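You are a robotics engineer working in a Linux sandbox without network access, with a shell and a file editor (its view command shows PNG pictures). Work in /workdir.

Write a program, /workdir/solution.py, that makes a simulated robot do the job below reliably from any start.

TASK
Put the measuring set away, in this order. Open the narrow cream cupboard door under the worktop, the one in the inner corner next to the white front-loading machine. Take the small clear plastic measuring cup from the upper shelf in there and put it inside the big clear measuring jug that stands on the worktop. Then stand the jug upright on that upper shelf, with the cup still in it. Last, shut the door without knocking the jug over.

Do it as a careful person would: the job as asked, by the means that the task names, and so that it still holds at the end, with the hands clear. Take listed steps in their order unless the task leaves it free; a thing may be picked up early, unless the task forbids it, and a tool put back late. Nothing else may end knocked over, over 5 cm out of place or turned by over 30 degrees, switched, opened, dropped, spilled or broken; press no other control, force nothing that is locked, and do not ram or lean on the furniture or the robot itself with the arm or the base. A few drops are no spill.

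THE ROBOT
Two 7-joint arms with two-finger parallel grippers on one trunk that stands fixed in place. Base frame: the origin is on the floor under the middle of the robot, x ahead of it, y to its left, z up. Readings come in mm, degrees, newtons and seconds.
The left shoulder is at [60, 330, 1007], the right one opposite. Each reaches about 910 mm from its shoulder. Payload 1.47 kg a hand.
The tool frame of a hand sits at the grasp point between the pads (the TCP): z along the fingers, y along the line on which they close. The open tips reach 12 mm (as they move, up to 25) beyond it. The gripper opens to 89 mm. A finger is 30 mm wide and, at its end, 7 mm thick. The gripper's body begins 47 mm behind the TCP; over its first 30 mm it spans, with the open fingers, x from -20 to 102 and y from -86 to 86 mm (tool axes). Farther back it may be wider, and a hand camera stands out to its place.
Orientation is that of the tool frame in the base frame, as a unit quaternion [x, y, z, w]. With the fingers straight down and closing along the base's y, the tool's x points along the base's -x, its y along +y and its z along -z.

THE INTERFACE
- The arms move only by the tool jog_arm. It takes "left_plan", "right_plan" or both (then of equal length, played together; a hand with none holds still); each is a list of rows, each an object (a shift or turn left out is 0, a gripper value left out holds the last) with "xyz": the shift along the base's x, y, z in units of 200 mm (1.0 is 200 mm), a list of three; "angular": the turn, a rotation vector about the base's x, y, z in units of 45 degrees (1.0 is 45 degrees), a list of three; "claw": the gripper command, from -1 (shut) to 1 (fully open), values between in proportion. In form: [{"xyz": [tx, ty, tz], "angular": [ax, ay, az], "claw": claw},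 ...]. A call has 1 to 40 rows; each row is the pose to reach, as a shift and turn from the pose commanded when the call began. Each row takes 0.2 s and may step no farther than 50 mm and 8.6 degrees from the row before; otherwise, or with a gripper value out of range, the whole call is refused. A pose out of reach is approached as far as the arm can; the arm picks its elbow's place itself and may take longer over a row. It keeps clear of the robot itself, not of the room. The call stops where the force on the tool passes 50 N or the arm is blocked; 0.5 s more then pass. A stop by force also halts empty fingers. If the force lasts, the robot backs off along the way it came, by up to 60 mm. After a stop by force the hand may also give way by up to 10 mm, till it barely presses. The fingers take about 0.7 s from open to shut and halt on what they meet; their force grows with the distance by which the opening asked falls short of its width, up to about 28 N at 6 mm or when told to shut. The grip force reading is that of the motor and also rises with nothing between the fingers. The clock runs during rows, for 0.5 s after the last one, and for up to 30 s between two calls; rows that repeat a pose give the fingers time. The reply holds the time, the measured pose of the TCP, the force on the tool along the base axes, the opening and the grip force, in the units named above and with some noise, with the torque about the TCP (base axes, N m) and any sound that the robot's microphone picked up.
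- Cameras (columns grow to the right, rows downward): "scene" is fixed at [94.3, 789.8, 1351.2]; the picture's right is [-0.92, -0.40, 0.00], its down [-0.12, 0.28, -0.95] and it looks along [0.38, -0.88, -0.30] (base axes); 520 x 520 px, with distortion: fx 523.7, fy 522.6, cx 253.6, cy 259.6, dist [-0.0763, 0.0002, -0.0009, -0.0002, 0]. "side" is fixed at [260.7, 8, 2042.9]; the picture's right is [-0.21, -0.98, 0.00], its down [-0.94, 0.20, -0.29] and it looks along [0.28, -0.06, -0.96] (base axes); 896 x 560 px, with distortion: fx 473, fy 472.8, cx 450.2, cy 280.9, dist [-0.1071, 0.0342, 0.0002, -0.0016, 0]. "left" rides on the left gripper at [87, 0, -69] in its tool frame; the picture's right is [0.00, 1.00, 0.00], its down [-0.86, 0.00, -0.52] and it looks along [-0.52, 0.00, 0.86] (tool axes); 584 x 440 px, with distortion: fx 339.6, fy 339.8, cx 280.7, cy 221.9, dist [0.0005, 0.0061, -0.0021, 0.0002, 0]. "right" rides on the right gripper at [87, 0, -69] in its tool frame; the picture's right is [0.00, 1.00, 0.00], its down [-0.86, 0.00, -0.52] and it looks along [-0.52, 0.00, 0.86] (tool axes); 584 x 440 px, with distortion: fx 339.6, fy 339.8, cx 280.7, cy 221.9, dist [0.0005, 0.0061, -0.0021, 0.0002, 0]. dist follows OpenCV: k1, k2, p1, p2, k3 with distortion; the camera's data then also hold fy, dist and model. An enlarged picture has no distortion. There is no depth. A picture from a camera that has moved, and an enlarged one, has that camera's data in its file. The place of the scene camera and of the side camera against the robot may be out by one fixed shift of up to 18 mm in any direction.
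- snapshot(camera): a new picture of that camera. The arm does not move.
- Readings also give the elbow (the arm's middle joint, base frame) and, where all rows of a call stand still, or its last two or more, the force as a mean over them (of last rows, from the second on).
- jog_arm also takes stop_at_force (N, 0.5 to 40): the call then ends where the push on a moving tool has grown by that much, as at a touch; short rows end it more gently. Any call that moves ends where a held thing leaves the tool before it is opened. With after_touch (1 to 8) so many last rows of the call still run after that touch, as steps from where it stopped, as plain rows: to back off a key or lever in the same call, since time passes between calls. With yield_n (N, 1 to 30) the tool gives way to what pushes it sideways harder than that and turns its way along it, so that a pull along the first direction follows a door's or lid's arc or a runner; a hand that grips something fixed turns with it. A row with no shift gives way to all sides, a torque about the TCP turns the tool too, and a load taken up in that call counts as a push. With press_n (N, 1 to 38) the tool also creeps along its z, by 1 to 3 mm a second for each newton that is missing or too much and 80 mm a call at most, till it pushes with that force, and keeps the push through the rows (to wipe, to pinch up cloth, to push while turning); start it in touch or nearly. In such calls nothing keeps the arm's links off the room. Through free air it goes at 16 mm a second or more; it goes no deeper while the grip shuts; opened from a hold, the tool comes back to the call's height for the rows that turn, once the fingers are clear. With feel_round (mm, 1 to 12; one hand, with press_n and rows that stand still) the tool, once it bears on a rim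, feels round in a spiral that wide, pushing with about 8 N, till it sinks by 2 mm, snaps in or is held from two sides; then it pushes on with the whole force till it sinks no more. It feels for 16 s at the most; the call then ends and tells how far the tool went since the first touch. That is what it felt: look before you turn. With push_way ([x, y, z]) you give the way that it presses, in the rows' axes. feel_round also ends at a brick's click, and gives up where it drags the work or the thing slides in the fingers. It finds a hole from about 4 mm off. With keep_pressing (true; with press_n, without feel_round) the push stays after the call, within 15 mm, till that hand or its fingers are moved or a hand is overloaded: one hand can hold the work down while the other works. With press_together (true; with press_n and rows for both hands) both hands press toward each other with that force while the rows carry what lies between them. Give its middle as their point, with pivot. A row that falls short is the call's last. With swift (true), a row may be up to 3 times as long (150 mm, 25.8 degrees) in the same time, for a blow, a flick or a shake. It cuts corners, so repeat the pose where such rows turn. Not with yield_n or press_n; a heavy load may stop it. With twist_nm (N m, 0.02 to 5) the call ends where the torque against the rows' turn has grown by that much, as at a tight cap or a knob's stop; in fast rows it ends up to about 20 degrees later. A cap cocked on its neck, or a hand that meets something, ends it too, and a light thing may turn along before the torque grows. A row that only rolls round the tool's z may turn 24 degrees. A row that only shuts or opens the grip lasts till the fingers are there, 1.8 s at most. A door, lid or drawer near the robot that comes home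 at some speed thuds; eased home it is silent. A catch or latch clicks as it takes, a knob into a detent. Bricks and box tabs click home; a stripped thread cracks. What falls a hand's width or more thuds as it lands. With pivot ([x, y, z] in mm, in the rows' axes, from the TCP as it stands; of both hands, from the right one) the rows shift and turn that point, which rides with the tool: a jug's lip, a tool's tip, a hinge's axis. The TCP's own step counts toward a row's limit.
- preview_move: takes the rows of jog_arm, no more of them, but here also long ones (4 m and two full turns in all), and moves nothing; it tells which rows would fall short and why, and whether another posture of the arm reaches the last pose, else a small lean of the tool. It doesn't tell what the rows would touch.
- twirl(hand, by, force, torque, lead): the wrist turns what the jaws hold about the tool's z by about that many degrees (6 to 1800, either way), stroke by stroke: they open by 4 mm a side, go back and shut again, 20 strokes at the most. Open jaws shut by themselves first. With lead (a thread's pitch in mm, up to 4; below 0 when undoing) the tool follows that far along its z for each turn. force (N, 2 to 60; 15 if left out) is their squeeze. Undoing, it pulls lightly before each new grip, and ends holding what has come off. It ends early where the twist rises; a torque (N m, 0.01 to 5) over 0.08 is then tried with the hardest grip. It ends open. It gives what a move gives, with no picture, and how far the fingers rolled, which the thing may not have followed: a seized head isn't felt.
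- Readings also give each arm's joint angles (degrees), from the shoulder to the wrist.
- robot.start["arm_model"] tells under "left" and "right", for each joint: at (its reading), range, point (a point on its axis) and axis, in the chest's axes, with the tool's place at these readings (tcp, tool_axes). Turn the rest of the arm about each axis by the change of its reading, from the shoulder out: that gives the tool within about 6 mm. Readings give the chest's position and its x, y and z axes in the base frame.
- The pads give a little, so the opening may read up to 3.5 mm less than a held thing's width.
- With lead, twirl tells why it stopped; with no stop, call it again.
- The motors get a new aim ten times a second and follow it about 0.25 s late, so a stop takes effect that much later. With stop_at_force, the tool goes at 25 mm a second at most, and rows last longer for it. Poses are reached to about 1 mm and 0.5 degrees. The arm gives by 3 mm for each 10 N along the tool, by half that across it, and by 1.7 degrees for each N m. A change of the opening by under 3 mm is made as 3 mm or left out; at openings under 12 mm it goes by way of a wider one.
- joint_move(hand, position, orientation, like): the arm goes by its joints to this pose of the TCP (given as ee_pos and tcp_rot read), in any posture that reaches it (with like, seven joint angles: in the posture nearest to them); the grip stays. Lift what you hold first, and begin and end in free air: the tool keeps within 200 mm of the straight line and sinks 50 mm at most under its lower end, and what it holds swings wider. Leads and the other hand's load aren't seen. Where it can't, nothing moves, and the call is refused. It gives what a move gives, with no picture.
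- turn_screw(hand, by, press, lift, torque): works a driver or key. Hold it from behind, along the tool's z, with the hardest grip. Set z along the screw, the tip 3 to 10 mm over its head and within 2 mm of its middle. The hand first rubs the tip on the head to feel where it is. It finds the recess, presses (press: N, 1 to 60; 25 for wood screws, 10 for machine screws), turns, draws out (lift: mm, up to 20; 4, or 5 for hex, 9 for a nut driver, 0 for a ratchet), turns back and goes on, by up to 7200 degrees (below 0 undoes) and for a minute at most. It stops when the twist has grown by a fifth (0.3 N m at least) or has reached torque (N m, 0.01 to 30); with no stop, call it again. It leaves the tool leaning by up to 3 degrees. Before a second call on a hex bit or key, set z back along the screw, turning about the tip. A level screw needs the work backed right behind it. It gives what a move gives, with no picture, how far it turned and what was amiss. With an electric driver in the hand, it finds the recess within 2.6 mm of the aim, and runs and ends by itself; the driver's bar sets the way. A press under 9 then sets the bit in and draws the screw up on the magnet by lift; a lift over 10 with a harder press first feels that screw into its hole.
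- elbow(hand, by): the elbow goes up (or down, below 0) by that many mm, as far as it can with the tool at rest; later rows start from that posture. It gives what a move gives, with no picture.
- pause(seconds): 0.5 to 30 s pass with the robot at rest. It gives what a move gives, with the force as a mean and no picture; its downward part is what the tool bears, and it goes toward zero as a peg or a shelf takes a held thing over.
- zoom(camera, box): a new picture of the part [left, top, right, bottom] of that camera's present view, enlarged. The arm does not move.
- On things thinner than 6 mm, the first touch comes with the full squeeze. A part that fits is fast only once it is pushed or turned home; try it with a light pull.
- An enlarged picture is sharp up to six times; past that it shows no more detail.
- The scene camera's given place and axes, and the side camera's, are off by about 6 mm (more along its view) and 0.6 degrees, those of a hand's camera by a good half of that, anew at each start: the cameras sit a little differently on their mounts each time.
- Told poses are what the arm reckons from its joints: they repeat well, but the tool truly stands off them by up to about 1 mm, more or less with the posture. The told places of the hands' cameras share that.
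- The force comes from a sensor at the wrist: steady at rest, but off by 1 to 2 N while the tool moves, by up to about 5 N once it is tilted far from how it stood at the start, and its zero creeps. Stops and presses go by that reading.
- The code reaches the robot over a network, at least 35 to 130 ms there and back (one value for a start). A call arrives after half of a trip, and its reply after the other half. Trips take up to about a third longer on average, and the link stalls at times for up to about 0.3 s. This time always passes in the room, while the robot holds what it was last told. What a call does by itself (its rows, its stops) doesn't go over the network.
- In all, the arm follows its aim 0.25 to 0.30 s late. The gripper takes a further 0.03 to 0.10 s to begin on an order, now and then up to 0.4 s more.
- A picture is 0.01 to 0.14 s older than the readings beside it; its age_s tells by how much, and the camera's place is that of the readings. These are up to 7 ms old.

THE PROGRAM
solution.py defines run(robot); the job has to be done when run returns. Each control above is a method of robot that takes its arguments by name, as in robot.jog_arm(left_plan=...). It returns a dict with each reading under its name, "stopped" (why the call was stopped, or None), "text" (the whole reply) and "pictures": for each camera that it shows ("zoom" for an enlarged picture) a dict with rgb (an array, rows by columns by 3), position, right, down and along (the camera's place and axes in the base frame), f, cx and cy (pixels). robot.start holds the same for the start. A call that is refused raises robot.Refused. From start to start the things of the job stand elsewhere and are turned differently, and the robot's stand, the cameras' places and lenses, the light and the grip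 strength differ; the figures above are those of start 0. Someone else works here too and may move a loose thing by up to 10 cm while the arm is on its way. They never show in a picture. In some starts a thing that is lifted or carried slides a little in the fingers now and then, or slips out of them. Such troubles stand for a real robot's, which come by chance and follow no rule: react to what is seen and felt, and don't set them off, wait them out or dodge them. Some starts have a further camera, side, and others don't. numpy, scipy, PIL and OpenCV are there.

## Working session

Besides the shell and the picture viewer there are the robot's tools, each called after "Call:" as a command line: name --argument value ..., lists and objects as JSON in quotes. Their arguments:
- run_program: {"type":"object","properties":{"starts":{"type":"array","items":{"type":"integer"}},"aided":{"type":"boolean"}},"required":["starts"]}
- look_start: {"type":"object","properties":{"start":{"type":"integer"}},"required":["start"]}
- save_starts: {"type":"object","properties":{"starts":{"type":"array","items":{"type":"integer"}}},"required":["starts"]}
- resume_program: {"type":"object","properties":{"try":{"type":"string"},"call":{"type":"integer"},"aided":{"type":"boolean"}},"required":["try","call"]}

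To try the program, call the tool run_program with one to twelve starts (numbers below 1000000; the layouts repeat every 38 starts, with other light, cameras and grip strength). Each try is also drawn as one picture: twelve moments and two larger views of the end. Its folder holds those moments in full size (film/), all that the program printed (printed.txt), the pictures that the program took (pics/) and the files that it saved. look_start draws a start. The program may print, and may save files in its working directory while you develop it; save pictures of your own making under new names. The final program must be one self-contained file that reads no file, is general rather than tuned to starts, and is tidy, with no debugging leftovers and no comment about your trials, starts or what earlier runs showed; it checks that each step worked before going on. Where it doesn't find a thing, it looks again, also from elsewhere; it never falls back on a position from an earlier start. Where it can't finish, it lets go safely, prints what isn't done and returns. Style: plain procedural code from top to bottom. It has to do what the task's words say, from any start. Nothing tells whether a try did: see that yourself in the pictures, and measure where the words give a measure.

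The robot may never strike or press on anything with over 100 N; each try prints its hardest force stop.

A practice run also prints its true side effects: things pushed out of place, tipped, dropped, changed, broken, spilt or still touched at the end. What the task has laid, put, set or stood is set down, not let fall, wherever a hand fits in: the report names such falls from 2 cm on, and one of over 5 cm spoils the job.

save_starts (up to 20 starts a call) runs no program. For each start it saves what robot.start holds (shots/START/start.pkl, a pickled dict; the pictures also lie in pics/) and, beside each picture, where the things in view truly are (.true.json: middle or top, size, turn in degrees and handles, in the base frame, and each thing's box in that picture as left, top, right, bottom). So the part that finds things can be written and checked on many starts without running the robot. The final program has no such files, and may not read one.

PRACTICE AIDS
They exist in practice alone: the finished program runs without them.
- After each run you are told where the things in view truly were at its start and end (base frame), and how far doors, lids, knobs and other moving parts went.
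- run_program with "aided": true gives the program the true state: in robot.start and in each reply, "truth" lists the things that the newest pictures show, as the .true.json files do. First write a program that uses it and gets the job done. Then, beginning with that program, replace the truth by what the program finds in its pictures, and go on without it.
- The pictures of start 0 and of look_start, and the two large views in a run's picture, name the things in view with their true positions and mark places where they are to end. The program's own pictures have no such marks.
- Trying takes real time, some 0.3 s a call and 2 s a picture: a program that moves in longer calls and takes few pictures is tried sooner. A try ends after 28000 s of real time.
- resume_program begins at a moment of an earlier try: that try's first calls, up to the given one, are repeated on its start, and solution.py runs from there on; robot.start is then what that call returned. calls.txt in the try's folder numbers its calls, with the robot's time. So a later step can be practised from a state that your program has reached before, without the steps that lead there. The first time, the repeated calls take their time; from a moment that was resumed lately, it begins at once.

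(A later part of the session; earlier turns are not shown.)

```bash
cd /workdir; cat dev/src/40_see.py dev/src/45_find.py dev/src/48_things.py
```

```text
# ---------------------------------------------------------------- pictures

def as_view(job, picture):
    """A picture without distortion, with its lens matrix and the camera's pose in the room."""
    lens = np.array([[picture["f"], 0, picture["cx"]], [0, picture.get("fy", picture["f"]), picture["cy"]], [0, 0, 1]])
    rgb = np.ascontiguousarray(picture["rgb"])
    if picture.get("dist") is not None:
        maps = cv2.initUndistortRectifyMap(lens, np.array(picture["dist"]), None, lens, rgb.shape[1::-1], cv2.CV_32FC1)
        rgb = cv2.remap(rgb, *maps, cv2.INTER_CUBIC, borderMode=cv2.BORDER_REPLICATE)
    pose = shift(*picture["position"])
    pose[:3, :3] = Rotation.from_matrix(np.transpose([picture[k] for k in ("right", "down", "along")])).as_matrix()
    return {"rgb": rgb, "lens": lens, "pose": job["base"] @ pose, "unhidden": np.ones(rgb.shape[:2], np.uint8)}


def project(view, points):
    """Pixels of points of the room; those behind the camera land far outside."""
    seen = (np.asarray(points, float) - view["pose"][:3, 3]) @ view["pose"][:3, :3] @ view["lens"].T
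    return np.where(seen[..., 2:] > 5, seen[..., :2] / np.maximum(seen[..., 2:], 5), -1e4)


def hand_view(job, side, picture):
    """The view of a hand's camera, corrected for its mount, in which the fingers are marked as hiding things."""
    view, tool, gap = as_view(job, picture), tool_pose(job, side), gap_of(job, side)
    view["pose"] = tool @ job["mounts"][side] @ np.linalg.inv(tool) @ view["pose"]
    for sign in (1, -1):
        for sections in zip(FINGER_SECTIONS, FINGER_SECTIONS[1:]):
            corners = [(x, sign * (gap / 2 + y), tip_reach(gap) - back)
                       for back, *ys in sections for y in ys for x in (-15, 15)]
            cv2.fillConvexPoly(view["unhidden"], cv2.convexHull(project(view, apply(tool, np.array(corners))).astype(int)), 0)
    view["unhidden"] = cv2.erode(view["unhidden"], np.ones((9, 9)))
    return view


def snapshot(job, side):
    return hand_view(job, side, job["robot"].snapshot(camera=side)["pictures"][side])


def zoom_on(job, side, view, centre, radius):
    """An enlarged picture of a ball of the room in the hand's present view; None if it can't be enlarged."""
    middle, size = project(view, centre), np.array(view["rgb"].shape[1::-1])
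    part = radius * view["lens"][0, 0] / ((centre - view["pose"][:3, 3]) @ view["pose"][:3, 2]) / size[1]
    if (middle < 0).any() or (middle > size).any() or part > 0.33:
        return None
    half = size * max(part, 1 / 12)
    middle = np.clip(middle, half, size - half)
    box = np.concatenate([middle - half, middle + half]).round().astype(int).tolist()
    return hand_view(job, side, job["robot"].zoom(camera=side, box=box)["pictures"]["zoom"])


def look_task(job, dice, target, distances, yaws, pitches, rolls=(-180, 180)):
    """Point the hand's camera at the target; the middles of the ranges are liked best."""
    distance, yaw, pitch, roll, aside, over = spread(dice, distances, yaws, pitches, rolls, (-8, 8), (0, 8))
    camera = (shift(*target) @ aim(yaw, pitch, roll + 90) @ shift(z=-distance) @ spin("y", aside) @ spin("x", -over))
    return make_task(camera @ np.linalg.inv(CAMERA), WIDE_OPEN, liking=-20 * ((dice[:, :3] - 0.5) ** 2).sum(1))


def sample(image, pixels):
    """The image's values at these pixels, zero outside of it."""
    flat = np.reshape(pixels, (-1, 2)).astype(np.float32)
    padded = np.resize(flat, (len(flat) // 1000 + 1, 1000, 2))
    values = cv2.remap(image, padded, None, cv2.INTER_LINEAR).reshape(-1, *image.shape[2:])
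    return values[:len(flat)].reshape(*np.shape(pixels)[:-1], *image.shape[2:])


# ---------------------------------------------------------------- fitting shapes to pictures

def edges_of(lines):
    """Short edges along the inner ones of lines that lie side by side on a surface, where it bends or ends.

    Each has its two ends and the normals of the two faces that meet in it; a repeated line is a border.
    """
    lines = np.array(np.broadcast_arrays(*lines), float)
    a, b = lines[1:-1, :-1], lines[1:-1, 1:]
    faces = np.array([np.cross(b - a, beside[:, :-1] - a) for beside in (lines[:-2], lines[2:])])
    faces /= np.linalg.norm(faces, axis=-1, keepdims=True) + 1e-9
    return np.stack([a, b, *faces], 2)[np.linalg.norm(faces.sum(0), axis=-1) > 0.05].astype(np.float32)


def dotted(corners, step):
    corners = np.array(corners, float)
    return np.vstack([np.linspace(a, b, 1 + int(np.linalg.norm(b - a) / step), endpoint=False)
                      for a, b in zip(corners, corners[1:])] + [corners[-1]])


def tube_edges(rings):
    """The edges of a surface through the rings, closed at the first one."""
    return np.vstack([edges_of([rings[0].mean(0), *rings, rings[-1]]),
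                      edges_of([rings[:, -2], *rings.swapaxes(0, 1)])])


def shape_of(name):
    around = np.linspace(0, 360, 33)
    radii, heights = dotted(PROFILES[name], 20 if name == "jug" else 12).T[:, :, None]
    if name == "cup":
        return tube_edges((spin("z", around) @ shift(radii, 0, heights))[..., :3, 3])
    radii = radii + JUG_SPOUT * (heights / JUG_HEIGHT) ** 6 * np.exp(-((around - 180) / 18) ** 2)
    x, z, wide, thick = dotted(HANDLE[::-1], 16).T[:, :, None]
    oval = np.linspace(0, 2 * np.pi, 11)
    sections = shift(x, 0, z) @ spin("y", heading_of([np.gradient(z, axis=0), np.gradient(x, axis=0)]))
    return np.vstack([tube_edges((spin("z", around) @ shift(radii, 0, heights))[..., :3, 3]),
                      tube_edges((sections @ shift(thick * np.cos(oval), wide * np.sin(oval)))[..., :3, 3])])


def edge_maps(view, tint):
    """At several blurs, for each pixel: the slope of the tint, the lie of any edge, and whether it is unhidden."""
    logs = np.log(cv2.GaussianBlur(view["rgb"].astype(np.float32), (0, 0), 1.1) + 10)
    channels = logs @ np.array([tint, GREYER, (0.2, 0.3, 0.2)], np.float32).T
    slopes = cv2.Sobel(channels, -1, 1, 0) + 1j * cv2.Sobel(channels, -1, 0, 1)
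    slopes /= 2.5 * np.median(np.abs(slopes), (0, 1)) + 1e-3
    rising, lie = slopes[..., 0], (slopes[..., 1:] ** 2).sum(-1)
    rising, lie = (part / (1 + cv2.dilate(np.abs(part), np.ones((5, 5)))) for part in (rising, lie))
    maps = np.dstack([rising.real, rising.imag, lie.real, lie.imag, view["unhidden"]]) * view["unhidden"][..., None]
    return [cv2.GaussianBlur(maps.astype(np.float32), (0, 0), blur) for blur in BLURS]


def agreement(view, maps, edges, poses):
    """For each pose of a shape, how many pixels of its outline agree with the picture, are in sight, and there are."""
    in_camera = (np.linalg.inv(view["pose"]) @ poses).astype(np.float32)
    eyes = np.linalg.inv(in_camera)[:, :3, 3]
    solid = sum(np.sign(eyes @ edges[:, face].T - (edges[:, 0] * edges[:, face]).sum(1)) for face in (2, 3))
    which, edge = np.nonzero(solid)
    to_pixels = view["lens"].astype(np.float32) @ in_camera[:, :3]
    ends = [((to_pixels[:, :, :3] @ edges[:, end].T)[which, :, edge] + to_pixels[which, :, 3]).T for end in (0, 1)]
    ahead = np.minimum(ends[0][2], ends[1][2]) > 40
    a, b = (np.where(ahead, (x + 1j * y) / np.maximum(depth, 40), -9) for x, y, depth in ends)
    length, middle = np.abs(b - a) + 1e-6, (a + b) / 2
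    inward = -1j * (b - a) / length * np.sign(solid[which, edge])
    seen = sample(maps, np.transpose([middle.real, middle.imag]).clip(-9, 9999)).T * length
    agreed = ((seen[0] - 1j * seen[1]) * inward + (seen[2] - 1j * seen[3]) * inward ** 2).real
    return np.array([np.bincount(which, part, len(poses)) for part in (agreed, seen[4], length)])


def varied_best(dice, merit, count, radius):
    """The best of the dice; one counts for less with every better one near it."""
    order = np.argsort(-merit)[:800]
    crowd = np.tril(spatial.distance.cdist(dice[order], dice[order]) < radius).sum(1)
    return order[np.argsort(-merit[order] * crowd ** -0.3, kind="stable")[:count]]


def best_fit(job, views, tint, edges, poses_of, ranges):
    """Search the ranges, their middles most, for the numbers whose pose lays a shape best on the pictures.

    Gives that pose, how well its outline agrees with the pictures, and what share of it is in sight.
    """
    random, maps = job["random"], [edge_maps(view, tint) for view in views]
    dice = 0.5 + random.uniform(-0.5, 0.5, (8000, 1, len(ranges))) * random.uniform(0, 5, (8000, 1, 1)).clip(0, 1)
    for level, blur in enumerate(BLURS):
        for _ in range(8):
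            poses = poses_of(*spread(dice.reshape(-1, len(ranges)), *ranges))[:, 0]
            agreed, in_sight, whole = sum(agreement(view, its[level], edges, poses) for view, its in zip(views, maps))
            likely = 1 + 0.15 * np.exp(-35 * ((dice - 0.5) ** 2).sum(2))
            merit = likely * (agreed / (in_sight + 30) ** 0.25 / (whole + 30) ** 0.25).reshape(likely.shape)
            best = dice[np.arange(len(dice)), merit.argmax(1)]
            best = best[varied_best(best, merit.max(1), 96 >> level, blur / 50)]
            best[-1] = 0.5
            size = len(best), 8 << level
            steps = random.normal(size=(*size, len(ranges))) * blur * 10 ** random.uniform(-3.2, -1.4, (*size, 1))
            steps += random.uniform(-0.6, 0.6, steps.shape) * (random.random(steps.shape) < 0.06)
            steps += (random.choice(best, size) - best[:, None]) * random.uniform(-2, 0.6, (*size, 1)).clip(0)
            steps[:, 0] = 0
            dice = 1 - np.abs(1 - np.abs(best[:, None] + steps))
    best = np.argmax(merit)
    return poses[best], agreed[best] / (in_sight[best] + 30), in_sight[best] / whole[best]


# ---------------------------------------------------------------- finding things

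def calibrate_camera(job, side):
    """Find how a hand's camera sits on its mount, by where it sees the open fingers."""
    outline = dotted(FINGER_OUTLINE, 2) + [0, gap_of(job, side) / 2, 0]
    edges = np.vstack([edges_of([line.mean(0), line, line]) for line in (outline, outline * [1, -1, 1])])
    view, tool = as_view(job, job["start"]["pictures"][side]), tool_pose(job, side)
    seen, quality, _ = best_fit(job, [view], DARKER, edges, lambda *off: tool @ shift(*off), [(-16, 16)] * 3)
    job["mounts"][side] = np.linalg.inv(seen) @ tool if quality > 0.5 else np.eye(4)


def fit_room(job, views):
    """Find the room frame by the two edges of the worktop that meet in the inner corner; tells whether both show."""
    line = dotted([(0, -800, 0), (0, 0, 0), (-600, 0, 0)], 20) + [*WORKTOP_CORNER, 0]
    edges = edges_of([line + [inward, inward, z] for inward, z in
                      ((50, WORKTOP), (0, WORKTOP), (0, WORKTOP_UNDERSIDE), (50, WORKTOP_UNDERSIDE))])
    room, quality, _ = best_fit(job, views, YELLOWER, edges, lambda x, y, turn: shift(x, y) @ spin("z", turn),
                                [(300, 1300), (-800, 800), (-120, 60)])
    marks = apply(room, np.array([(0, -150, 0), (-150, 0, 0)]) + [*WORKTOP_CORNER, WORKTOP])
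    found = quality > 0.8 and sum(sample(view["unhidden"], project(view, marks)) for view in views).all()
    if found:
        set_room(job, room)
    return found


def find_room(job):
    """Find the corner with the hands' cameras; if need be, from higher up and turned to either side."""
    for side in SIDES:
        calibrate_camera(job, side)
    if fit_room(job, [hand_view(job, side, job["start"]["pictures"][side]) for side in SIDES]):
        return True
    for turn in (20, -40, 60):
        for side in SIDES:
            glide(job, side, shift(z=15) @ tool_pose(job, side) @ spin("z", turn))
        if fit_room(job, [snapshot(job, side) for side in SIDES]):
            return True
    return False


def refine_room(job, side):
    """Correct the room frame, across the line of sight, by the dark gap beside the shut door seen from close by."""
    line = dotted([(0, -DOOR_WIDTH - 1.5, DOOR_TOP - 30), (0, -DOOR_WIDTH - 1.5, DOOR_TOP - 160)], 8)
    edges, view = edges_of([line + [0, aside, 0] for aside in (1.2, 1.2, -1.2, -1.2)]), snapshot(job, side)
    x, y = spin("z", heading_of(line[0] - view["pose"][:3, 3]))[:2, 1]
    off, quality, _ = best_fit(job, [view], DARKER, edges, lambda by: shift(by * x, by * y), [(-16, 16)])
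    if quality > 0.5:
        set_room(job, job["room"] @ off)


def find_plant(job, view):
    """Note where the pot plant stands, by the green of its leaves."""
    red, green, blue = cv2.blur(view["rgb"], (3, 3)).astype(float).transpose(2, 0, 1)
    leaves = ((green > red) & (green > 1.35 * blue + 5)).astype(np.float32) * view["unhidden"]
    places = shift(*np.mgrid[0:640:5, -900:300:5], WORKTOP + 165)[..., :3, 3]
    cover = cv2.GaussianBlur(sample(leaves, project(view, places)), (0, 0), 10)
    if cover.max() > 0.2:
        job["things"]["plant"] = shift(*places.reshape(-1, 3)[cover.argmax(), :2], WORKTOP)


def in_cupboard(pose):
    return pose[2, 3] < WORKTOP_UNDERSIDE


def fit_standing(job, view, name, guess, leeway):
    """The cup or the jug, upright on the guess's level and within leeway (x, y) of it; and whether it clearly shows."""
    tint, enough = (GREYER, 0.4) if name == "jug" else (UNTINTED, 0.26) if in_cupboard(guess) else (YELLOWER, 0.48)
    ranges = [(-reach, reach) for reach in leeway] + [(-190, 190)] * (name == "jug")
    pose, quality, share = best_fit(job, [view], tint, shape_of(name),
                                    lambda x, y, turn=0: shift(x, y) @ guess @ spin("z", turn), ranges)
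    return pose, quality * min(share / 0.7, 1) ** 0.5 > enough


def locate(job, side, name, guess=None, leeway=(125, 125)):
    """Look from here for the cup or the jug, near a guess or else near its last place; tells whether it was found."""
    view = snapshot(job, side)
    pose, found = fit_standing(job, view, name, job["things"][name] if guess is None else guess, leeway)
    height = POSTS[name][0][2]
    closer = zoom_on(job, side, view, pose[:3, 3] + [0, 0, height / 2], 0.9 * height)
    if closer:
        pose, found = fit_standing(job, closer, name, pose, (50, 50))
    if found:
        job["things"][name] = pose
    job["sure"][name] = found
    return found


def search(job, name, level, scatter):
    """Look over the whole worktop or shelf for a thing, from a place picked with some scatter."""
    middle, leeway, distances, yaws, pitches, rolls = LOOKOUTS[level]
    off = job["random"].uniform(-scatter, scatter, 4)
    side, _ = reach(job, look_task, (*(middle + off[:2] * leeway / 2), level + 50), distances,
                    yaws + 12 * off[2:3], pitches + 10 * off[3:], rolls)
    if side is None:
        return
    if level == WORKTOP and not scatter:
        find_plant(job, snapshot(job, side))
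    locate(job, side, name, shift(*middle, level), leeway)


def know(job, name):
    """Make sure of where the cup or the jug stands, searching first on the level where it was last."""
    low = in_cupboard(job["things"][name]) if name in job["things"] else name == "cup"
    likely, other = (SHELF, WORKTOP) if low else (WORKTOP, SHELF)
    for level, scatter in ((likely, 0), (likely, 0.6), (likely, 1), (other, 0), (likely, 1), (other, 1), (likely, 1)):
        if not job["sure"][name] and (level == WORKTOP or job["door"] > AJAR):
            search(job, name, level, scatter)
    return job["sure"][name]


def survey(job):
    """Find the room and the jug; until the jug is found, keep off the worktop."""
    job["unseen"] = [((-30, -800, WORKTOP), (600, 150, WORKTOP + 235))]
    found = find_room(job) and know(job, "jug")
    job["unseen"] = []
    return found


def fit_held(job, side, tint, ranges):
    """The grasp as the hand's camera sees it, after the thing has slid and turned between the pads; and how clearly."""
    (name, grasp), tool = job["held"], tool_pose(job, side)
    pads, from_pads = tool @ shift(z=10), shift(z=-10) @ np.linalg.inv(grasp)
    pose, quality, _ = best_fit(job, [snapshot(job, side)], tint, shape_of(name), lambda x, z, sag, skew:
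                                pads @ shift(x, 0, z) @ spin("y", sag) @ spin("x", skew) @ from_pads, ranges)
    return np.linalg.inv(pose) @ tool, quality


def cup_on_fingers(job, side):
    """Whether the cup hangs on the spread fingers, which their opening doesn't tell."""
    if fit_held(job, side, YELLOWER, [(-8, 8), (-12, 12), (-15, 15), (-4, 4)])[1] < 0.62:
        lose_hold(job, side)
    return job["held"] is not None


def measure_grasp(job, side):
    """See how the jug hangs by its handle now."""
    if job["held"][0] == "jug" and gap_of(job, side) > 15:
        grasp, quality = fit_held(job, side, GREYER, [(-30, 30), (-12, 12), (-45, 45), (-4, 4)])
        if quality > 0.4:
            job["held"] = "jug", grasp
```

```bash
cd /workdir; cat dev/src/50_door.py dev/src/60_ways.py
```

```text
# ---------------------------------------------------------------- the door

def widest_door(job):
    """How far the door can open before it comes near the robot's trunk."""
    angles = np.arange(30, DOOR_WIDEST + 1)
    edge = apply(job["room"] @ spin("z", -angles), np.array([[0, -DOOR_WIDTH, 710], [DOOR_THICKNESS, -DOOR_WIDTH, 710]]))
    clear = np.minimum.accumulate(box_distance(edge.T, TRUNK).min(0)) > 12
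    return float(angles[clear].max(initial=30))


def knob_task(job, dice, end):
    """Come up to the knob, draw the door to the angle end, and back off."""
    around, lean, skew = spread(dice, (-200, 200), (-42, 42), (-12, 12))
    door = np.concatenate([np.full(3, job["door"]), np.linspace(job["door"], end, 7), np.full(2, end)])
    back = np.array([66, 44, 22] + [0] * 7 + [18, 36]) + 14
    ways = spin("z", -door) @ shift(*KNOB) @ spin("x", around) @ aim(skew, lean) @ shift(z=-back)
    return make_task(ways, 56, 3, -(np.abs(lean) / 6 + np.abs(skew) / 3), door=door, busy=("door",))


def pushing_poses(door, face, radius, height, turn):
    """Poses of shut fingers that just touch the door's outer (face -1) or inner (face 1) side at these angles."""
    local = spin("z", door) @ turn
    tip = tip_reach(0)
    corners = apply(local, np.array([[x, y, z] for x in (-15, 15) for y in (-7, 7) for z in np.linspace(-45, 0, 10)]))
    nearest = np.where(corners[..., 2] + height[..., None] < DOOR_TOP + 3, face * corners[..., 0], 1e3).min(-1)
    return (spin("z", -door) @ shift(DOOR_THICKNESS * (face > 0) - face * nearest, -radius, height) @ local
            @ shift(z=-tip))


def widen_task(job, dice, end):
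    """Dip the fingers behind the top of the door, sweep it to the angle end, and lift them out."""
    yaw, follow_door, pitch, roll, radius = spread(dice, (-180, 180), (0, 1), (55, 90), (-180, 180), (270, 335))
    sweep = np.linspace(job["door"] - 5, end, 12)
    hand = np.concatenate([np.full(3, sweep[0]), sweep, np.full(4, end - 3)])
    door = np.maximum(np.maximum.accumulate(hand), job["door"])
    lift = np.array([90, 60, 30] + [0] * 13 + [30, 60, 90])
    turn = aim(yaw - follow_door * (hand - end), pitch, roll)
    ways = shift(z=lift) @ pushing_poses(hand, 1, radius, np.full(1, DOOR_TOP - 24), turn)
    return make_task(ways, 0, 3, pitch / 8, door=door, busy=("door",))


def shut_task(job, dice, end):
    """Dip the fingers before the door, push it to the angle end, and back off."""
    yaw, last_yaw, pitch, last_pitch, roll, radius, drop = spread(
        dice, (-90, 90), (-60, 60), (35, 90), (15, 50 if end < 10 else 90), (-180, 180), (200, 275), (40, 90))
    part = np.concatenate([np.zeros(3), np.linspace(0, 1, 16), np.ones(2)])
    hand = job["door"] + 5 + part * (end - job["door"] - 5) + np.array([0] * 19 + [6, 12])
    door = np.minimum(np.minimum.accumulate(hand), job["door"])
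    lift = np.array([90, 60, 30] + [0] * 18)
    turn = aim(yaw + part * (last_yaw - yaw), pitch + part * (last_pitch - pitch), roll)
    height = DOOR_TOP - 26 - part * (drop - 26) * (end < 10)
    ways = shift(z=lift) @ pushing_poses(hand, -1, radius, height, turn)
    liking = radius / 10 - np.abs(last_yaw) / 6 - np.abs(last_yaw - yaw) / 20
    return make_task(ways, 0, 18, liking, door=door, busy=("door",))


def crack_door(job):
    """Draw the door ajar by its knob."""
    side, way = reach(job, knob_task, AJAR)
    if side is None:
        return False
    if job["door"] == 0:
        refine_room(job, side)
    glide(job, side, way[:3])
    glide(job, side, way[3], stop_at_force=10)
    gripped = abs(set_gap(job, side, 0) - KNOB_WIDTH) < 6
    if gripped:
        begin = tool_pose(job, side)
        glide(job, side, way[4:10] @ np.linalg.inv(way[3]) @ begin, 10)
        gripped = gap_of(job, side) > KNOB_WIDTH / 2
        job["door"] -= difference(begin, tool_pose(job, side))[1][2]
    set_gap(job, side, 56)
    glide(job, side, tool_pose(job, side) @ shift(z=-36))
    return gripped


def widen_door(job):
    side, way = reach(job, widen_task, widest_door(job))
    if side is None:
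        return False
    swept = glide(job, side, way[:4], 20) and glide(job, side, way[4:15], 14)
    job["door"] = widest_door(job)
    glide(job, side, way[15:])
    return swept


def push_door_shut(job, force):
    """Push the door until it stops; tells whether it stopped where it is shut."""
    side, way = reach(job, shut_task, 0.0)
    if side is None:
        return False
    touched = (glide(job, side, way[:4], 20) and glide(job, side, way[4:17], 16)
               and not glide(job, side, [way[17], way[18], shift(x=14) @ way[18]], 4, stop_at_force=force))
    short = way[18, 0, 3] - tool_pose(job, side)[0, 3]
    shut = touched and short < 7
    job["door"] = 0.0 if shut else np.degrees(np.arcsin(np.clip(short / -way[18, 1, 3], 0, 0.94)))
    glide(job, side, shift(x=-45) @ tool_pose(job, side))
    if shut:
        park(job, side)
    return shut


def open_door(job):
    return any(crack_door(job) for _ in range(3)) and any(widen_door(job) for _ in range(3))


def shut_door(job):
    return any(push_door_shut(job, force) for force in (10, 22, 36))


# ---------------------------------------------------------------- ways of handling the cup and the jug

def rim_grasp(around, heading, pitch):
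    """The tool in the jug's frame, pinching the wall so many degrees from the handle; heading is 90 or -90."""
    sine, cosine = np.sin(np.radians(pitch)), np.cos(np.radians(pitch))
    depth = np.minimum(47 * sine - 20 * cosine - 3, 20)
    return (spin("z", around) @ shift(JUG_RIM - 3 - 3 * cosine, 0, JUG_HEIGHT - depth) @ spin("y", JUG_TAPER)
            @ aim(heading, pitch))


def handle_grasp(pitch, height):
    """The tool in the jug's frame, gripping the handle from behind."""
    return shift(HANDLE[-1, 0] + 2, 0, height) @ aim(180, pitch) @ shift(z=-10)


def from_above(poses, height):
    return shift(z=np.linspace(height, 0, 4)) @ poses


def from_outside(dice, ways):
    """The ways, each led up to from the mouth of the cupboard."""
    before, aside, rise, turn = spread(dice[:, -4:], (20, 150), (-0.8, 0.8), (0, 0.5), (-35, 35))
    part = np.linspace(1, 0, LEAD_IN, endpoint=False)
    x, y, z = ways[:, :1, :3, 3].transpose(2, 0, 1)
    out = part * np.maximum(x + before, 10)
    lead = shift(x - out, y + aside * out, z + rise * out) @ spin("z", turn * out / 250) @ shift(-x, -y, -z) @ ways[:, :1]
    return np.concatenate([lead, ways], 1)


def jug_task(job, dice, grasps):
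    """Come down on the jug, from a little behind, in one of the grasps; the steeper the better."""
    chosen = grasps[(dice[:, 0] * 0.9999 * len(grasps)).astype(int)]
    grips = job["things"]["jug"] @ chosen[:, None]
    back = -np.array([50, 25, 0, 0]) * grips[..., :2, 2].transpose(2, 0, 1)
    return make_task(shift(*back) @ from_above(grips, 90), JUG_GAP, 3, -30 * (chosen[:, 2, 2] + 0.5), busy=("jug",))


def cover_task(job, dice, grasp, slack):
    """Lower the held jug, mouth down, over the cup, draw the cup to the handy spot in it and lift it off."""
    yaw, last_yaw, high_tilt, low_tilt, short = spread(dice, (-30, 50), (-30, 55), (-25, 20), (-5, 25), (0, 1))
    cup, goal, walls = job["things"]["cup"][:3, 3], job["handy spot"][:3, 3], WALLS + [JUG_RIM + 2, -JUG_RIM - 2]
    short = short * np.sqrt(max(CUP_PLAY ** 2 - (cup[1] - cup[1].clip(*walls)) ** 2, 0))
    toward = (goal - cup) / np.linalg.norm(goal - cup)
    part = np.concatenate([np.zeros(2), np.linspace(0, 1, 8), np.ones(3)])
    places = cup + part[:, None] * (goal - cup) + np.array([0] * 3 + [40] * 7 + [22] * 3)[:, None] * toward
    height = np.array([90, 50] + [16] * 9 + [52, 92])
    tilt = low_tilt + (high_tilt - low_tilt) * (height - 16) / 76
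    mouths = (shift(*places.T) @ spin("z", yaw + part * (last_yaw - yaw))
              @ shift(JUG_RIM - (short + (90 - height) ** 2 / 550) * (part == 0), 0, height) @ spin("y", tilt) @ shift(-JUG_RIM))
    hold = spin("y", 180) @ shift(z=-JUG_HEIGHT) @ grasp
    mouths = from_outside(dice, mouths @ hold) @ np.linalg.inv(hold)
    spare = np.minimum(np.linalg.norm(mouths[..., :2, 3] - mouths[:, LEAD_IN + 1, None, :2, 3], axis=-1) / 6, 20)
    mouths[..., 1, 3] = mouths[..., 1, 3].clip(walls[0] + spare, walls[1] - spare)
    liking = -(np.abs(last_yaw - yaw) + 2 * np.abs(high_tilt - 5) + np.abs(low_tilt - 8)) / 10 - short ** 2 / 25
    deepest = np.abs(np.arange(mouths.shape[1]) - LEAD_IN - 1) < 3
    return make_task(mouths @ hold, HANDLE_WIDTH, LEAD_IN + 2, liking, load_balls("jug", grasp) - [0, 0, 0, 16],
                     busy=("cup", "jug"), slack=slack * deepest)


def cup_side_task(job, dice, cup):
    """Reach into the cupboard and put the fingers round the cup; the last bit goes straight down."""
    yaw, pitch, slope = spread(dice, (-35, 50), (12, 50), (0, 40))
    grips = shift(*cup[:3, 3]) @ shift(z=[68, 68, 68, 54]) @ aim(yaw, pitch) @ shift(z=-3)
    ways = aim(yaw, slope) @ shift(z=[-85, -42, 0, 0]) @ np.linalg.inv(aim(yaw, slope)) @ grips
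    return make_task(from_outside(dice, ways), CUP_GAP, LEAD_IN + 3, busy=("cup",))


def inner_grasp(yaw):
    """The tool in the cup's frame, with the finger tips in its mouth."""
    return shift(z=CUP_HEIGHT + 7) @ aim(yaw, 90)


def cup_top_task(job, dice):
    """Dip the shut fingers into the cup."""
    yaw, = spread(dice, (-200, 200))
    return make_task(from_above(job["things"]["cup"] @ inner_grasp(yaw), 66), 0, 3, busy=("cup",))


def into_jug_task(job, dice):
    """Lower the hand with the cup into the middle of the jug, best spread along its spout; high up it may lean."""
    yaw, toward, lean = spread(dice, (-200, 200), (-200, 200), (0, 20))
    leaning = spin("z", toward) @ spin("y", lean * [1, 0.6, 0.2, 0, 0]) @ spin("z", -toward)
    heights = JUG_FLOOR + np.array([172, 120, 70, 35, 0])
    ways = job["things"]["jug"] @ shift(-2, 0, heights + CUP_HEIGHT) @ leaning @ shift(z=-CUP_HEIGHT) @ inner_grasp(yaw)
    return make_task(ways, SPREAD_GAP, 4, -25 * np.abs(np.cos(np.radians(yaw))) - lean / 3, busy=("jug",))


def shelf_task(job, dice, grasp):
    """Carry the held jug into the cupboard and lower it on the shelf."""
    x, y, yaw = spread(dice, (135, 260), (-260, -110), (-35, 55))
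    jugs = shift(x, y, SHELF) @ spin("z", yaw + 180)
    return make_task(from_outside(dice, from_above(jugs @ grasp, 63)), JUG_GAP, LEAD_IN + 3,
                     np.minimum(x, 180) / 4 - np.abs(y + 185) / 10, load_balls("jug", grasp, 15), busy=("jug", "cup"))


def worktop_task(job, dice, grasp, name, wish=None):
    """Lower a thing on the worktop, handy for the working arm, clear of other things and near a wished pose."""
    x, y, yaw = spread(dice, (42 if name == "jug" else 30, 260), (-720, 60), (-200, 200))
    stands, places = shift(x, y, WORKTOP) @ spin("z", yaw), np.hstack([x, y])
    away = np.linalg.norm(places - job["arms"][job["worker"]]["points"][0, :2], axis=1)
    liking = -((away - 520) / 15) ** 2 - np.abs(places - [110, -250]) @ [1 / 8, 1 / 20]
    for other, pose in job["things"].items():
        if other != name:
            liking -= np.maximum(POSTS[other][0][1] + 130 - np.linalg.norm(places - pose[:2, 3], axis=1), 0) / 2
    if wish is not None:
        liking -= unlikeness(stands[:, 0], wish)
    return make_task(from_above(stands @ grasp, 75), CUP_GAP, 3, liking, load_balls(name, grasp, 15), busy=(name,))


def unlikeness(a, b):
    move, turn = difference(a, b)
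    return np.linalg.norm(move, axis=-1) / 4 + np.linalg.norm(turn, axis=-1)
```

```bash
cd /workdir; cat dev/src/70_steps.py dev/src/80_run.py; cat dev/cups.py; cat dev/lg.sh; cat dev/spy.py dev/s_full.py
```

```text
# ---------------------------------------------------------------- handling

def aimed_anew(job, side, name, task, way):
    """Look at a thing once more; the way corrected for where it stands now, or None if that won't do."""
    planned = job["things"][name]
    if not locate(job, side, name):
        return None
    corrected = job["things"][name] @ np.linalg.inv(planned) @ way
    near = np.linalg.norm(difference(way[-1], corrected[-1])[0]) < 35
    return corrected if near and still_fits(job, side, task, corrected) else None


def still_fits(job, side, task, way):
    whole, task = np.concatenate([between(tool_pose(job, side), way[0], 8, 2), way]), {**task, "slack": np.max(task["slack"])}
    return task_margins(job, side, task, whole[None], joints_of(job, side))[0] > LEAST - 4


def carry(job, side, tolerance, maker, *details):
    """Bring the held thing to the beginning of a task; its way, made up for any sag in the grip, or None.

    Where the arm can't make up for all of the sag, up to tolerance degrees of it are left.
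    """
    for _ in range(3):
        planned = job["held"][1]
        task = options(job, side, maker, planned, *details)
        way = reach_with(job, side, task)
        if way is None:
            return None
        measure_grasp(job, side)
        grasp = job["held"][1]
        task["load"] = maker(job, np.zeros((1, DICE)), grasp, *details)["load"]
        for assumed in [grasp, *between(grasp, planned, 6, 3)][:1 + tolerance // 3]:
            corrected = way @ np.linalg.inv(planned) @ assumed
            if still_fits(job, side, task, corrected[:-1]):
                return corrected
    return None


def grip(job, side, name, gap):
    """Shut the fingers on a thing, or spread shut ones in it; tells whether they met it where they should."""
    if set_gap(job, side, 0 if gap else SPREAD_GAP) < (33 if gap == CUP_GAP else 3):
        return False
    if name == "cup":
        return True
    seen, clearly = fit_standing(job, snapshot(job, side), name, job["things"][name], (100, 100))
    return not clearly or np.linalg.norm(difference(seen, job["things"][name])[0]) < 15


def pick(job, side, name, task):
    """Grip a thing and lift it; tells whether it is in the hand."""
    park(job, SIDES[side == "left"])
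    way = reach_with(job, side, task)
    if way is None:
        return False
    last = aimed_anew(job, side, name, task, way[-4:]) if glide(job, side, way[:-3]) else None
    if last is not None:
        arrived = glide(job, side, last[0]) and glide(job, side, last[1:], stop_at_force=4)
        if arrived and grip(job, side, name, task["gap"]):
            job["holder"], job["held"] = side, (name, np.linalg.inv(job["things"].pop(name)) @ last[-1])
        else:
            job["sure"][name] = False
            set_gap(job, side, task["gap"])
        retreat(job, side, last, 12)
    if len(way) > 4:
        retreat(job, side, way[:-3])
    return still_held(job, side)


def lower(job, side, way, gap):
    """Carry the held thing along the way until it stands, let go and draw back; tells whether that was done."""
    if not glide(job, side, way[:-3], 20) or not still_held(job, side):
        retreat(job, side, way)
        return False
    glide(job, side, [*way[-3:], shift(z=-22) @ way[-1]], 5, stop_at_force=7 if job["held"][0] == "jug" else 2.5)
    arrived = still_held(job, side) and np.linalg.norm(difference(tool_pose(job, side), way[-1])[0]) < 35
    if arrived:
        (name, grasp), job["held"] = job["held"], None
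        stands = way[-1] @ np.linalg.inv(grasp)
        job["things"][name] = shift(*stands[:3, 3]) @ spin("z", heading_of(stands[:, 0]))
        set_gap(job, side, gap)
    retreat(job, side, way)
    return arrived


def cover_and_draw(job, side, slack):
    """With the jug in the hand, cover the cup and draw it to the handy spot."""
    way = carry(job, side, 0, cover_task, slack)
    if way is None:
        return
    job["sure"]["cup"] = False
    if (glide(job, side, way[:LEAD_IN + 1], 12) and glide(job, side, way[LEAD_IN + 1], 5, stop_at_force=3)
            and glide(job, side, way[LEAD_IN + 2], 5, stop_at_force=6)):
        glide(job, side, way[LEAD_IN + 3:], 8)
        job["things"]["cup"] = job["handy spot"]
    else:
        retreat(job, side, way[:LEAD_IN + 3], 12)


def look_closely_at_cup(job, side):
    """Find the cup anew, from nearer by and in line with the middle of the doorway."""
    cup = job["things"]["cup"][:3, 3] + [0, 0, CUP_HEIGHT / 2]
    yaws = heading_of(cup - [-60, WALLS.mean() - 30, 0]) + np.array([-12, 12])
    if reach_with(job, side, options(job, side, look_task, cup, (230, 420), yaws, (25, 60))) is not None:
        locate(job, side, "cup")
    return job["sure"]["cup"]


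def set_aside(job, side, wish=None):
    """Stand the held thing on the worktop; tells whether it stands there."""
    name, gap = job["held"][0], gap_of(job, side)
    way = carry(job, side, 15, worktop_task, name, wish)
    opening = JUG_GAP if name == "jug" else CUP_GAP if gap > SPREAD_GAP + 5 else 0
    return way is not None and lower(job, side, way, opening) and locate(job, side, name)


def cup_is_in_jug(job):
    return np.linalg.norm(difference(job["things"]["cup"], job["things"]["jug"])[0]) < 40


def restage_jug(job, wish=None):
    """Move the jug to where the working arm can do more with it."""
    grasps = rim_grasp(*(part.ravel() for part in np.meshgrid(np.r_[-110:-49:10, 50:111:10], (-90, 90), np.r_[40:91:10])))
    job["turning over"] = False
    for side in sorted(SIDES, key=lambda s: s != job["worker"]):
        task = options_alone(job, side, jug_task, grasps)
        if task:
            job["restaged"] += pick(job, side, "jug", task) and set_aside(job, side, wish)
            break
    if job["held"] is None:
        park(job, SIDES[job["worker"] == "left"])


def leading_on(job, task, held, next_task):
    """The task of taking a thing, cut down to postures from which a route leads on to the next one; or None."""
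    if not task or not next_task:
        return None
    side, others = job["worker"], {name: pose for name, pose in job["things"].items() if name != held[0]}
    apart = spatial.distance.cdist(task["begins"][:, 4:], next_task["begins"][:, 4:], "cityblock")
    merits = merits_of(task) + (merits_of(next_task) - np.maximum(apart - 100, 0) / 4).max(1)
    for _ in range(3):
        posture = task["begins"][np.argmax(merits)]
        alike = np.abs(task["begins"] - posture)[:, 3:].max(1) < 25
        holding = {**job, "held": held, "travel gap": 20, "things": others,
                   "reading": {**job["reading"], side + "_joint angles": posture}}
        if merits.max() > -1e3 and plan_route(holding, side, next_task):
            return {**task, **{key: task[key][alike] for key in ("ways", "liking", "begins", "room")}}
        merits[alike] = -1e3
    return None


def handle_choices(job, holds, maker, *details):
    """Of the holds (pitch, height) on the handle, those that let the worker do a task: each grasp with its options."""
    choices = [(grasp, options(job, job["worker"], maker, grasp, *details)) for grasp in handle_grasp(*np.transpose(holds))]
    return [choice for choice in choices if choice[1]]


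def take_jug_for(job, choices, turning_over):
    """Take the jug for one of the choices (grasp, task); tells whether it is held. It may be turned round instead."""
    side, job["turning over"] = job["worker"], turning_over
    choices = sorted(choices, key=lambda choice: -merits_of(choice[1]).max())
    good = [choice for choice in choices if choice[1]["room"].max() > 0.7 * min(choices[0][1]["room"].max(), AMPLE)]
    for grasp, task in choices if job["restaged"] > 2 else good:
        take = leading_on(job, options(job, side, jug_task, grasp[None]), ("jug", grasp), task)
        if take:
            return pick(job, side, "jug", take)
    for grasp, task in choices:
        take = leading_on(job, options(job, side, worktop_task, grasp, "jug"), ("jug", grasp), task)
        if take:
            restage_jug(job, take["ways"][np.argmax(merits_of(take)), -1] @ np.linalg.inv(grasp))
            break
    return False


def choose_worker(job):
    """The arm that reaches the shelf best does the handling; note where it best takes the cup."""
    spots = [(side, shift(x, y, SHELF)) for side in SIDES for x in (90, 125, 160) for y in (-240, -175)]
    merits = [merits_of(options_alone(job, side, cup_side_task, spot)).max()
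              - np.linalg.norm(difference(spot, job["things"]["cup"])[0]) / 10 for side, spot in spots]
    job["worker"], job["handy spot"] = spots[np.argmax(merits)]
    park(job, SIDES[job["worker"] == "left"])


def draw_cup_near(job, slack):
    """Borrow the jug to draw the cup to where the fingers get round it; False if even the jug doesn't reach it."""
    side = job["worker"]
    choices = handle_choices(job, [(10, 65), (-6, 55), (-15, 44)], cover_task, slack)
    if choices and look_closely_at_cup(job, side) and take_jug_for(job, choices, True):
        cover_and_draw(job, side, slack)
        if still_held(job, side):
            set_aside(job, side)
    job["turning over"] = False
    return bool(choices)


def fetch_cup(job):
    """Take the cup from the shelf and stand it on the worktop; False if it is out of all reach."""
    side, cup = job["worker"], job["things"]["cup"]
    task = options(job, side, cup_side_task, cup)
    if merits_of(task).max() < 2.4 * LEAST and draw_cup_near(job, 0):
        return True
    if not task:
        return draw_cup_near(job, 1.2 * LEAST)
    held = "cup", np.linalg.inv(cup) @ task["ways"][np.argmax(task["room"]), -1]
    if pick(job, side, "cup", leading_on(job, task, held, options(job, side, worktop_task, held[1], "cup"))):
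        set_aside(job, side)
    return True


def lower_cup_into_jug(job):
    """Take the cup from the worktop on the spread fingers and stand it in the jug."""
    side = job["worker"]
    if not (pick(job, side, "cup", options_alone(job, side, cup_top_task)) and cup_on_fingers(job, side)):
        return
    for _ in range(3):
        task = options(job, side, into_jug_task)
        way = reach_with(job, side, task)
        way = None if way is None else aimed_anew(job, side, "jug", task, way)
        if way is not None and lower(job, side, way, 0):
            locate(job, side, "cup")
        if not (still_held(job, side) and job["sure"]["jug"]):
            break
    if still_held(job, side):
        set_aside(job, side)


def nest_cup(job):
    """Bring the cup from the shelf into the jug."""
    for _ in range(14):
        if job["held"] is not None or not (know(job, "jug") and know(job, "cup")):
            return False
        if job["worker"] is None:
            choose_worker(job)
        if cup_is_in_jug(job):
            del job["things"]["cup"]
            return True
        if in_cupboard(job["things"]["cup"]):
            if not fetch_cup(job):
                return False
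        elif options_alone(job, job["worker"], into_jug_task):
            lower_cup_into_jug(job)
        else:
            restage_jug(job)
    return False


def shelve_jug(job):
    """Stand the jug on the upper shelf."""
    side, choices = job["worker"], handle_choices(job, [(20, 80), (35, 90), (50, 100)], shelf_task)
    for _ in range(6 if choices else 0):
        if job["held"] is not None or not know(job, "jug"):
            return False
        if take_jug_for(job, choices, False):
            way = carry(job, side, 15, shelf_task)
            if way is not None and lower(job, side, way, JUG_GAP):
                return (locate(job, side, "jug") or know(job, "jug")) and in_cupboard(job["things"]["jug"])
            if still_held(job, side):
                set_aside(job, side)
    return False


# ---------------------------------------------------------------- the job

def let_go(job):
    """Stand on the worktop whatever a hand still holds."""
    for _ in range(3):
        if job["held"] is not None:
            set_aside(job, job["holder"])


def worked(job, step):
    try:
        return step(job)
    except job["robot"].Refused as refusal:
        print("The robot refused a call:", refusal)
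        return False


def run(robot):
    job = {
        "robot": robot, "start": robot.start, "reading": robot.start, "random": np.random.default_rng(0),
        "room": np.eye(4), "base": np.eye(4), "mounts": {}, "door": 0.0,
        "things": {}, "sure": {"cup": False, "jug": False}, "unseen": [],
        "held": None, "holder": None, "turning over": False, "travel gap": WIDE_OPEN,
        "worker": None, "parked": set(), "restaged": 0,
        "stock": {}, "trodden": {side: [robot.start[side + "_joint angles"]] for side in SIDES},
    }
    steps = [(survey, "find the cupboard and the jug"), (open_door, "open the door"), (nest_cup, "put the cup into the jug"),
             (shelve_jug, "stand the jug on the shelf"), (shut_door, "shut the door")]
    while steps and worked(job, steps[0][0]):
        steps.pop(0)
    if steps:
        worked(job, let_go)
        print("Not done:", "; ".join(words for _, words in steps))
CUPS={0: (211, -133), 1: (211, -175), 2: (296, -218), 3: (255, -108), 4: (148, -123), 5: (296, -106), 6: (315, -308), 7: (293, -89), 8: (293, -308), 9: (349, -306), 10: (379, -219), 11: (119, -50), 12: (328, -281), 13: (293, -120), 14: (340, -244), 15: (209, -319), 16: (337, -127), 17: (222, -315), 18: (351, -224), 19: (388, -310), 20: (200, -194), 21: (97, -105), 22: (194, -205), 23: (308, -306), 24: (110, -163), 25: (265, -124), 26: (163, -87), 27: (331, -130), 28: (242, -124), 29: (100, -252), 30: (244, -260), 31: (291, -166), 32: (281, -328), 33: (152, -153), 34: (139, -171), 35: (291, -100), 36: (210, -84), 37: (166, -278)}
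PLANTS={0: (194, -436), 1: (420, -425), 2: (300, -490), 3: (300, -600), 4: (300, -470), 5: (295, -510), 6: (420, -425), 7: (290, -355), 8: (215, -430), 9: (300, -635), 10: (295, -255), 11: (230, -445), 12: (305, -575), 13: (285, -485), 14: (305, -570), 15: (290, -315), 16: (280, -470), 17: (440, -440), 18: (315, -575), 19: (300, -495), 20: (300, -275), 21: (300, -540), 22: (285, -325), 23: (300, -485), 24: (285, -510), 25: (285, -305), 26: (290, -300), 27: (305, -490), 28: (295, -540), 29: (290, -495), 30: (290, -585), 31: (300, -605), 32: (485, -435), 33: (295, -485), 34: (460, -435), 35: (295, -470), 36: (295, -500), 37: (295, -510)}
#!/bin/bash
grep -v "snapshot\|\] zoom\|\] elbow\|^ *$" /workdir/runs/$1/printed.txt | sed "s/jog_arm {'right_plan': //; s/jog_arm {'left_plan': /L/; s/'stop_at_force'/f/; s/  */ /g" | cut -c1-${W:-150}
"""Development only: logs calls, plans and fits of main.py."""
import os
os.environ['OMP_NUM_THREADS']='1'
import sys,time,pickle,numpy as np,cv2,traceback
import main as M, harness, data, sim, vis
np.set_printoptions(precision=1,suppress=True,linewidth=200)
def wrap(name,f):
    o=getattr(M,name);o=getattr(o,'orig',o)
    def g(*a,**k): return f(o,*a,**k)
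    g.orig=o;g.__name__=name;setattr(M,name,g)
KEY={'jug':'measuring jug','cup':'egg water measure'}
def true_line(job,name):
    t=job['robot'].T.get(KEY[name])
    if not t: return ''
    c=M.apply(job['base'],np.array([t['centre']],float))[0];s=''
    if name=='jug':
        h=M.apply(job['base'],np.array(t['handles'],float))[0];a=M.heading_of(h-c);c=c-15.2*M.spin('z',a)[:3,0];s=f'yaw {a:.0f}'
    return f"| true {c[:2]} z {t['foot_top_z'][0]} {s} tilt {t['tilt']}"
def install():
    def best_fit(o,job,views,tint,edges,poses_of,ranges):
        r=o(job,views,tint,edges,poses_of,ranges);rb=job['robot'];rb.job=job;fr=sys._getframe(2);who=fr.f_code.co_name;name=fr.f_locals.get('name','')
        if who!='calibrate_camera':
            v=views[0];print(f'   FIT[{rb.n}] {who} {name} {r[0][:3,3]} yaw {M.heading_of(r[0][:,0]):.0f} tilt {np.degrees(np.arccos(r[0][2,2].clip(-1,1))):.0f} q {r[1]:.2f} share {r[2]:.2f}',true_line(job,name) if name else '')
            cv2.imwrite(f'f{rb.n:03d}.jpg',data.label(data.draw(v,edges,r[0]),f'{rb.n} {who} {r[1]:.2f}'))
            pickle.dump({**v,'truth':dict(rb.T),'room':job['room'],'fit':r,'name':name,'held':job['held'],'belief':dict(job['things']),'guess':fr.f_locals.get('guess'),'ranges':ranges,'tint':tint,'tool':fr.f_locals.get('tool')},open(f'w{rb.n:03d}_{who}.pkl','wb'))
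        return r
    wrap('best_fit',best_fit)
    def fit_held(o,job,side,*a):
        r=o(job,side,*a);d=M.difference(np.eye(4),job['held'][1]@np.linalg.inv(r[0]));s=''
        if job['held'][0]=='jug' and KEY['jug'] in job['robot'].T:
            X=M.tool_pose(job,side)@np.linalg.inv(r[0]);e=M.difference(np.eye(4),np.linalg.inv(harness.fit_true_jug(job['robot'].T[KEY['jug']],job['base'],X))@X);s=f'error {e[0]} {e[1]}'
        print('   in hand moved',*d,s);return r
    wrap('fit_held',fit_held)
    def plan(o,job,side,task):
        t=time.time();r=o(job,side,task);print('   route',side,len(task['room']),r and sim.route_least(job,side,r),round(time.time()-t,1));return r
    wrap('plan_route',plan)
    def options(o,job,side,maker,*d):
        t=time.time();r=o(job,side,maker,*d);print('   options',side,maker.__name__,r and (len(r['room']),round(r['room'].max())),round(time.time()-t,1));return r
    wrap('options',options)
    def step(o,job,*a):
        n=o.__name__;job['robot'].job=job
        if n in('nest_cup','shelve_jug','shut_door','open_door','fetch_cup','lower_cup_into_jug','cover_and_draw'):
            pickle.dump({k:v for k,v in job.items() if k not in('robot','stock')},open(f"job{job['robot'].n:03d}_{n}.pkl",'wb'))
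        print('>>',n,*[x for x in a if isinstance(x,(str,float,int))]);r=o(job,*a);print('<<',n,r);return r
    for n in 'survey search open_door nest_cup shelve_jug shut_door fetch_cup draw_cup_near cover_and_draw restage_jug set_aside pick lower lower_cup_into_jug lose_hold let_go grip'.split():
        if hasattr(M,n): wrap(n,step)
def go(robot,f=None):
    install();t=time.time();rb=harness.Log(robot)
    try: (f or M.run)(rb)
    except Exception: print('CRASH',traceback.format_exc())
    print('END real',round(time.time()-t),'clock',rb.job and rb.job['reading']['clock']);print(' '*3000)
import sys;sys.path.insert(0,'/workdir/dev')
import spy
def run(robot): spy.go(robot)
```

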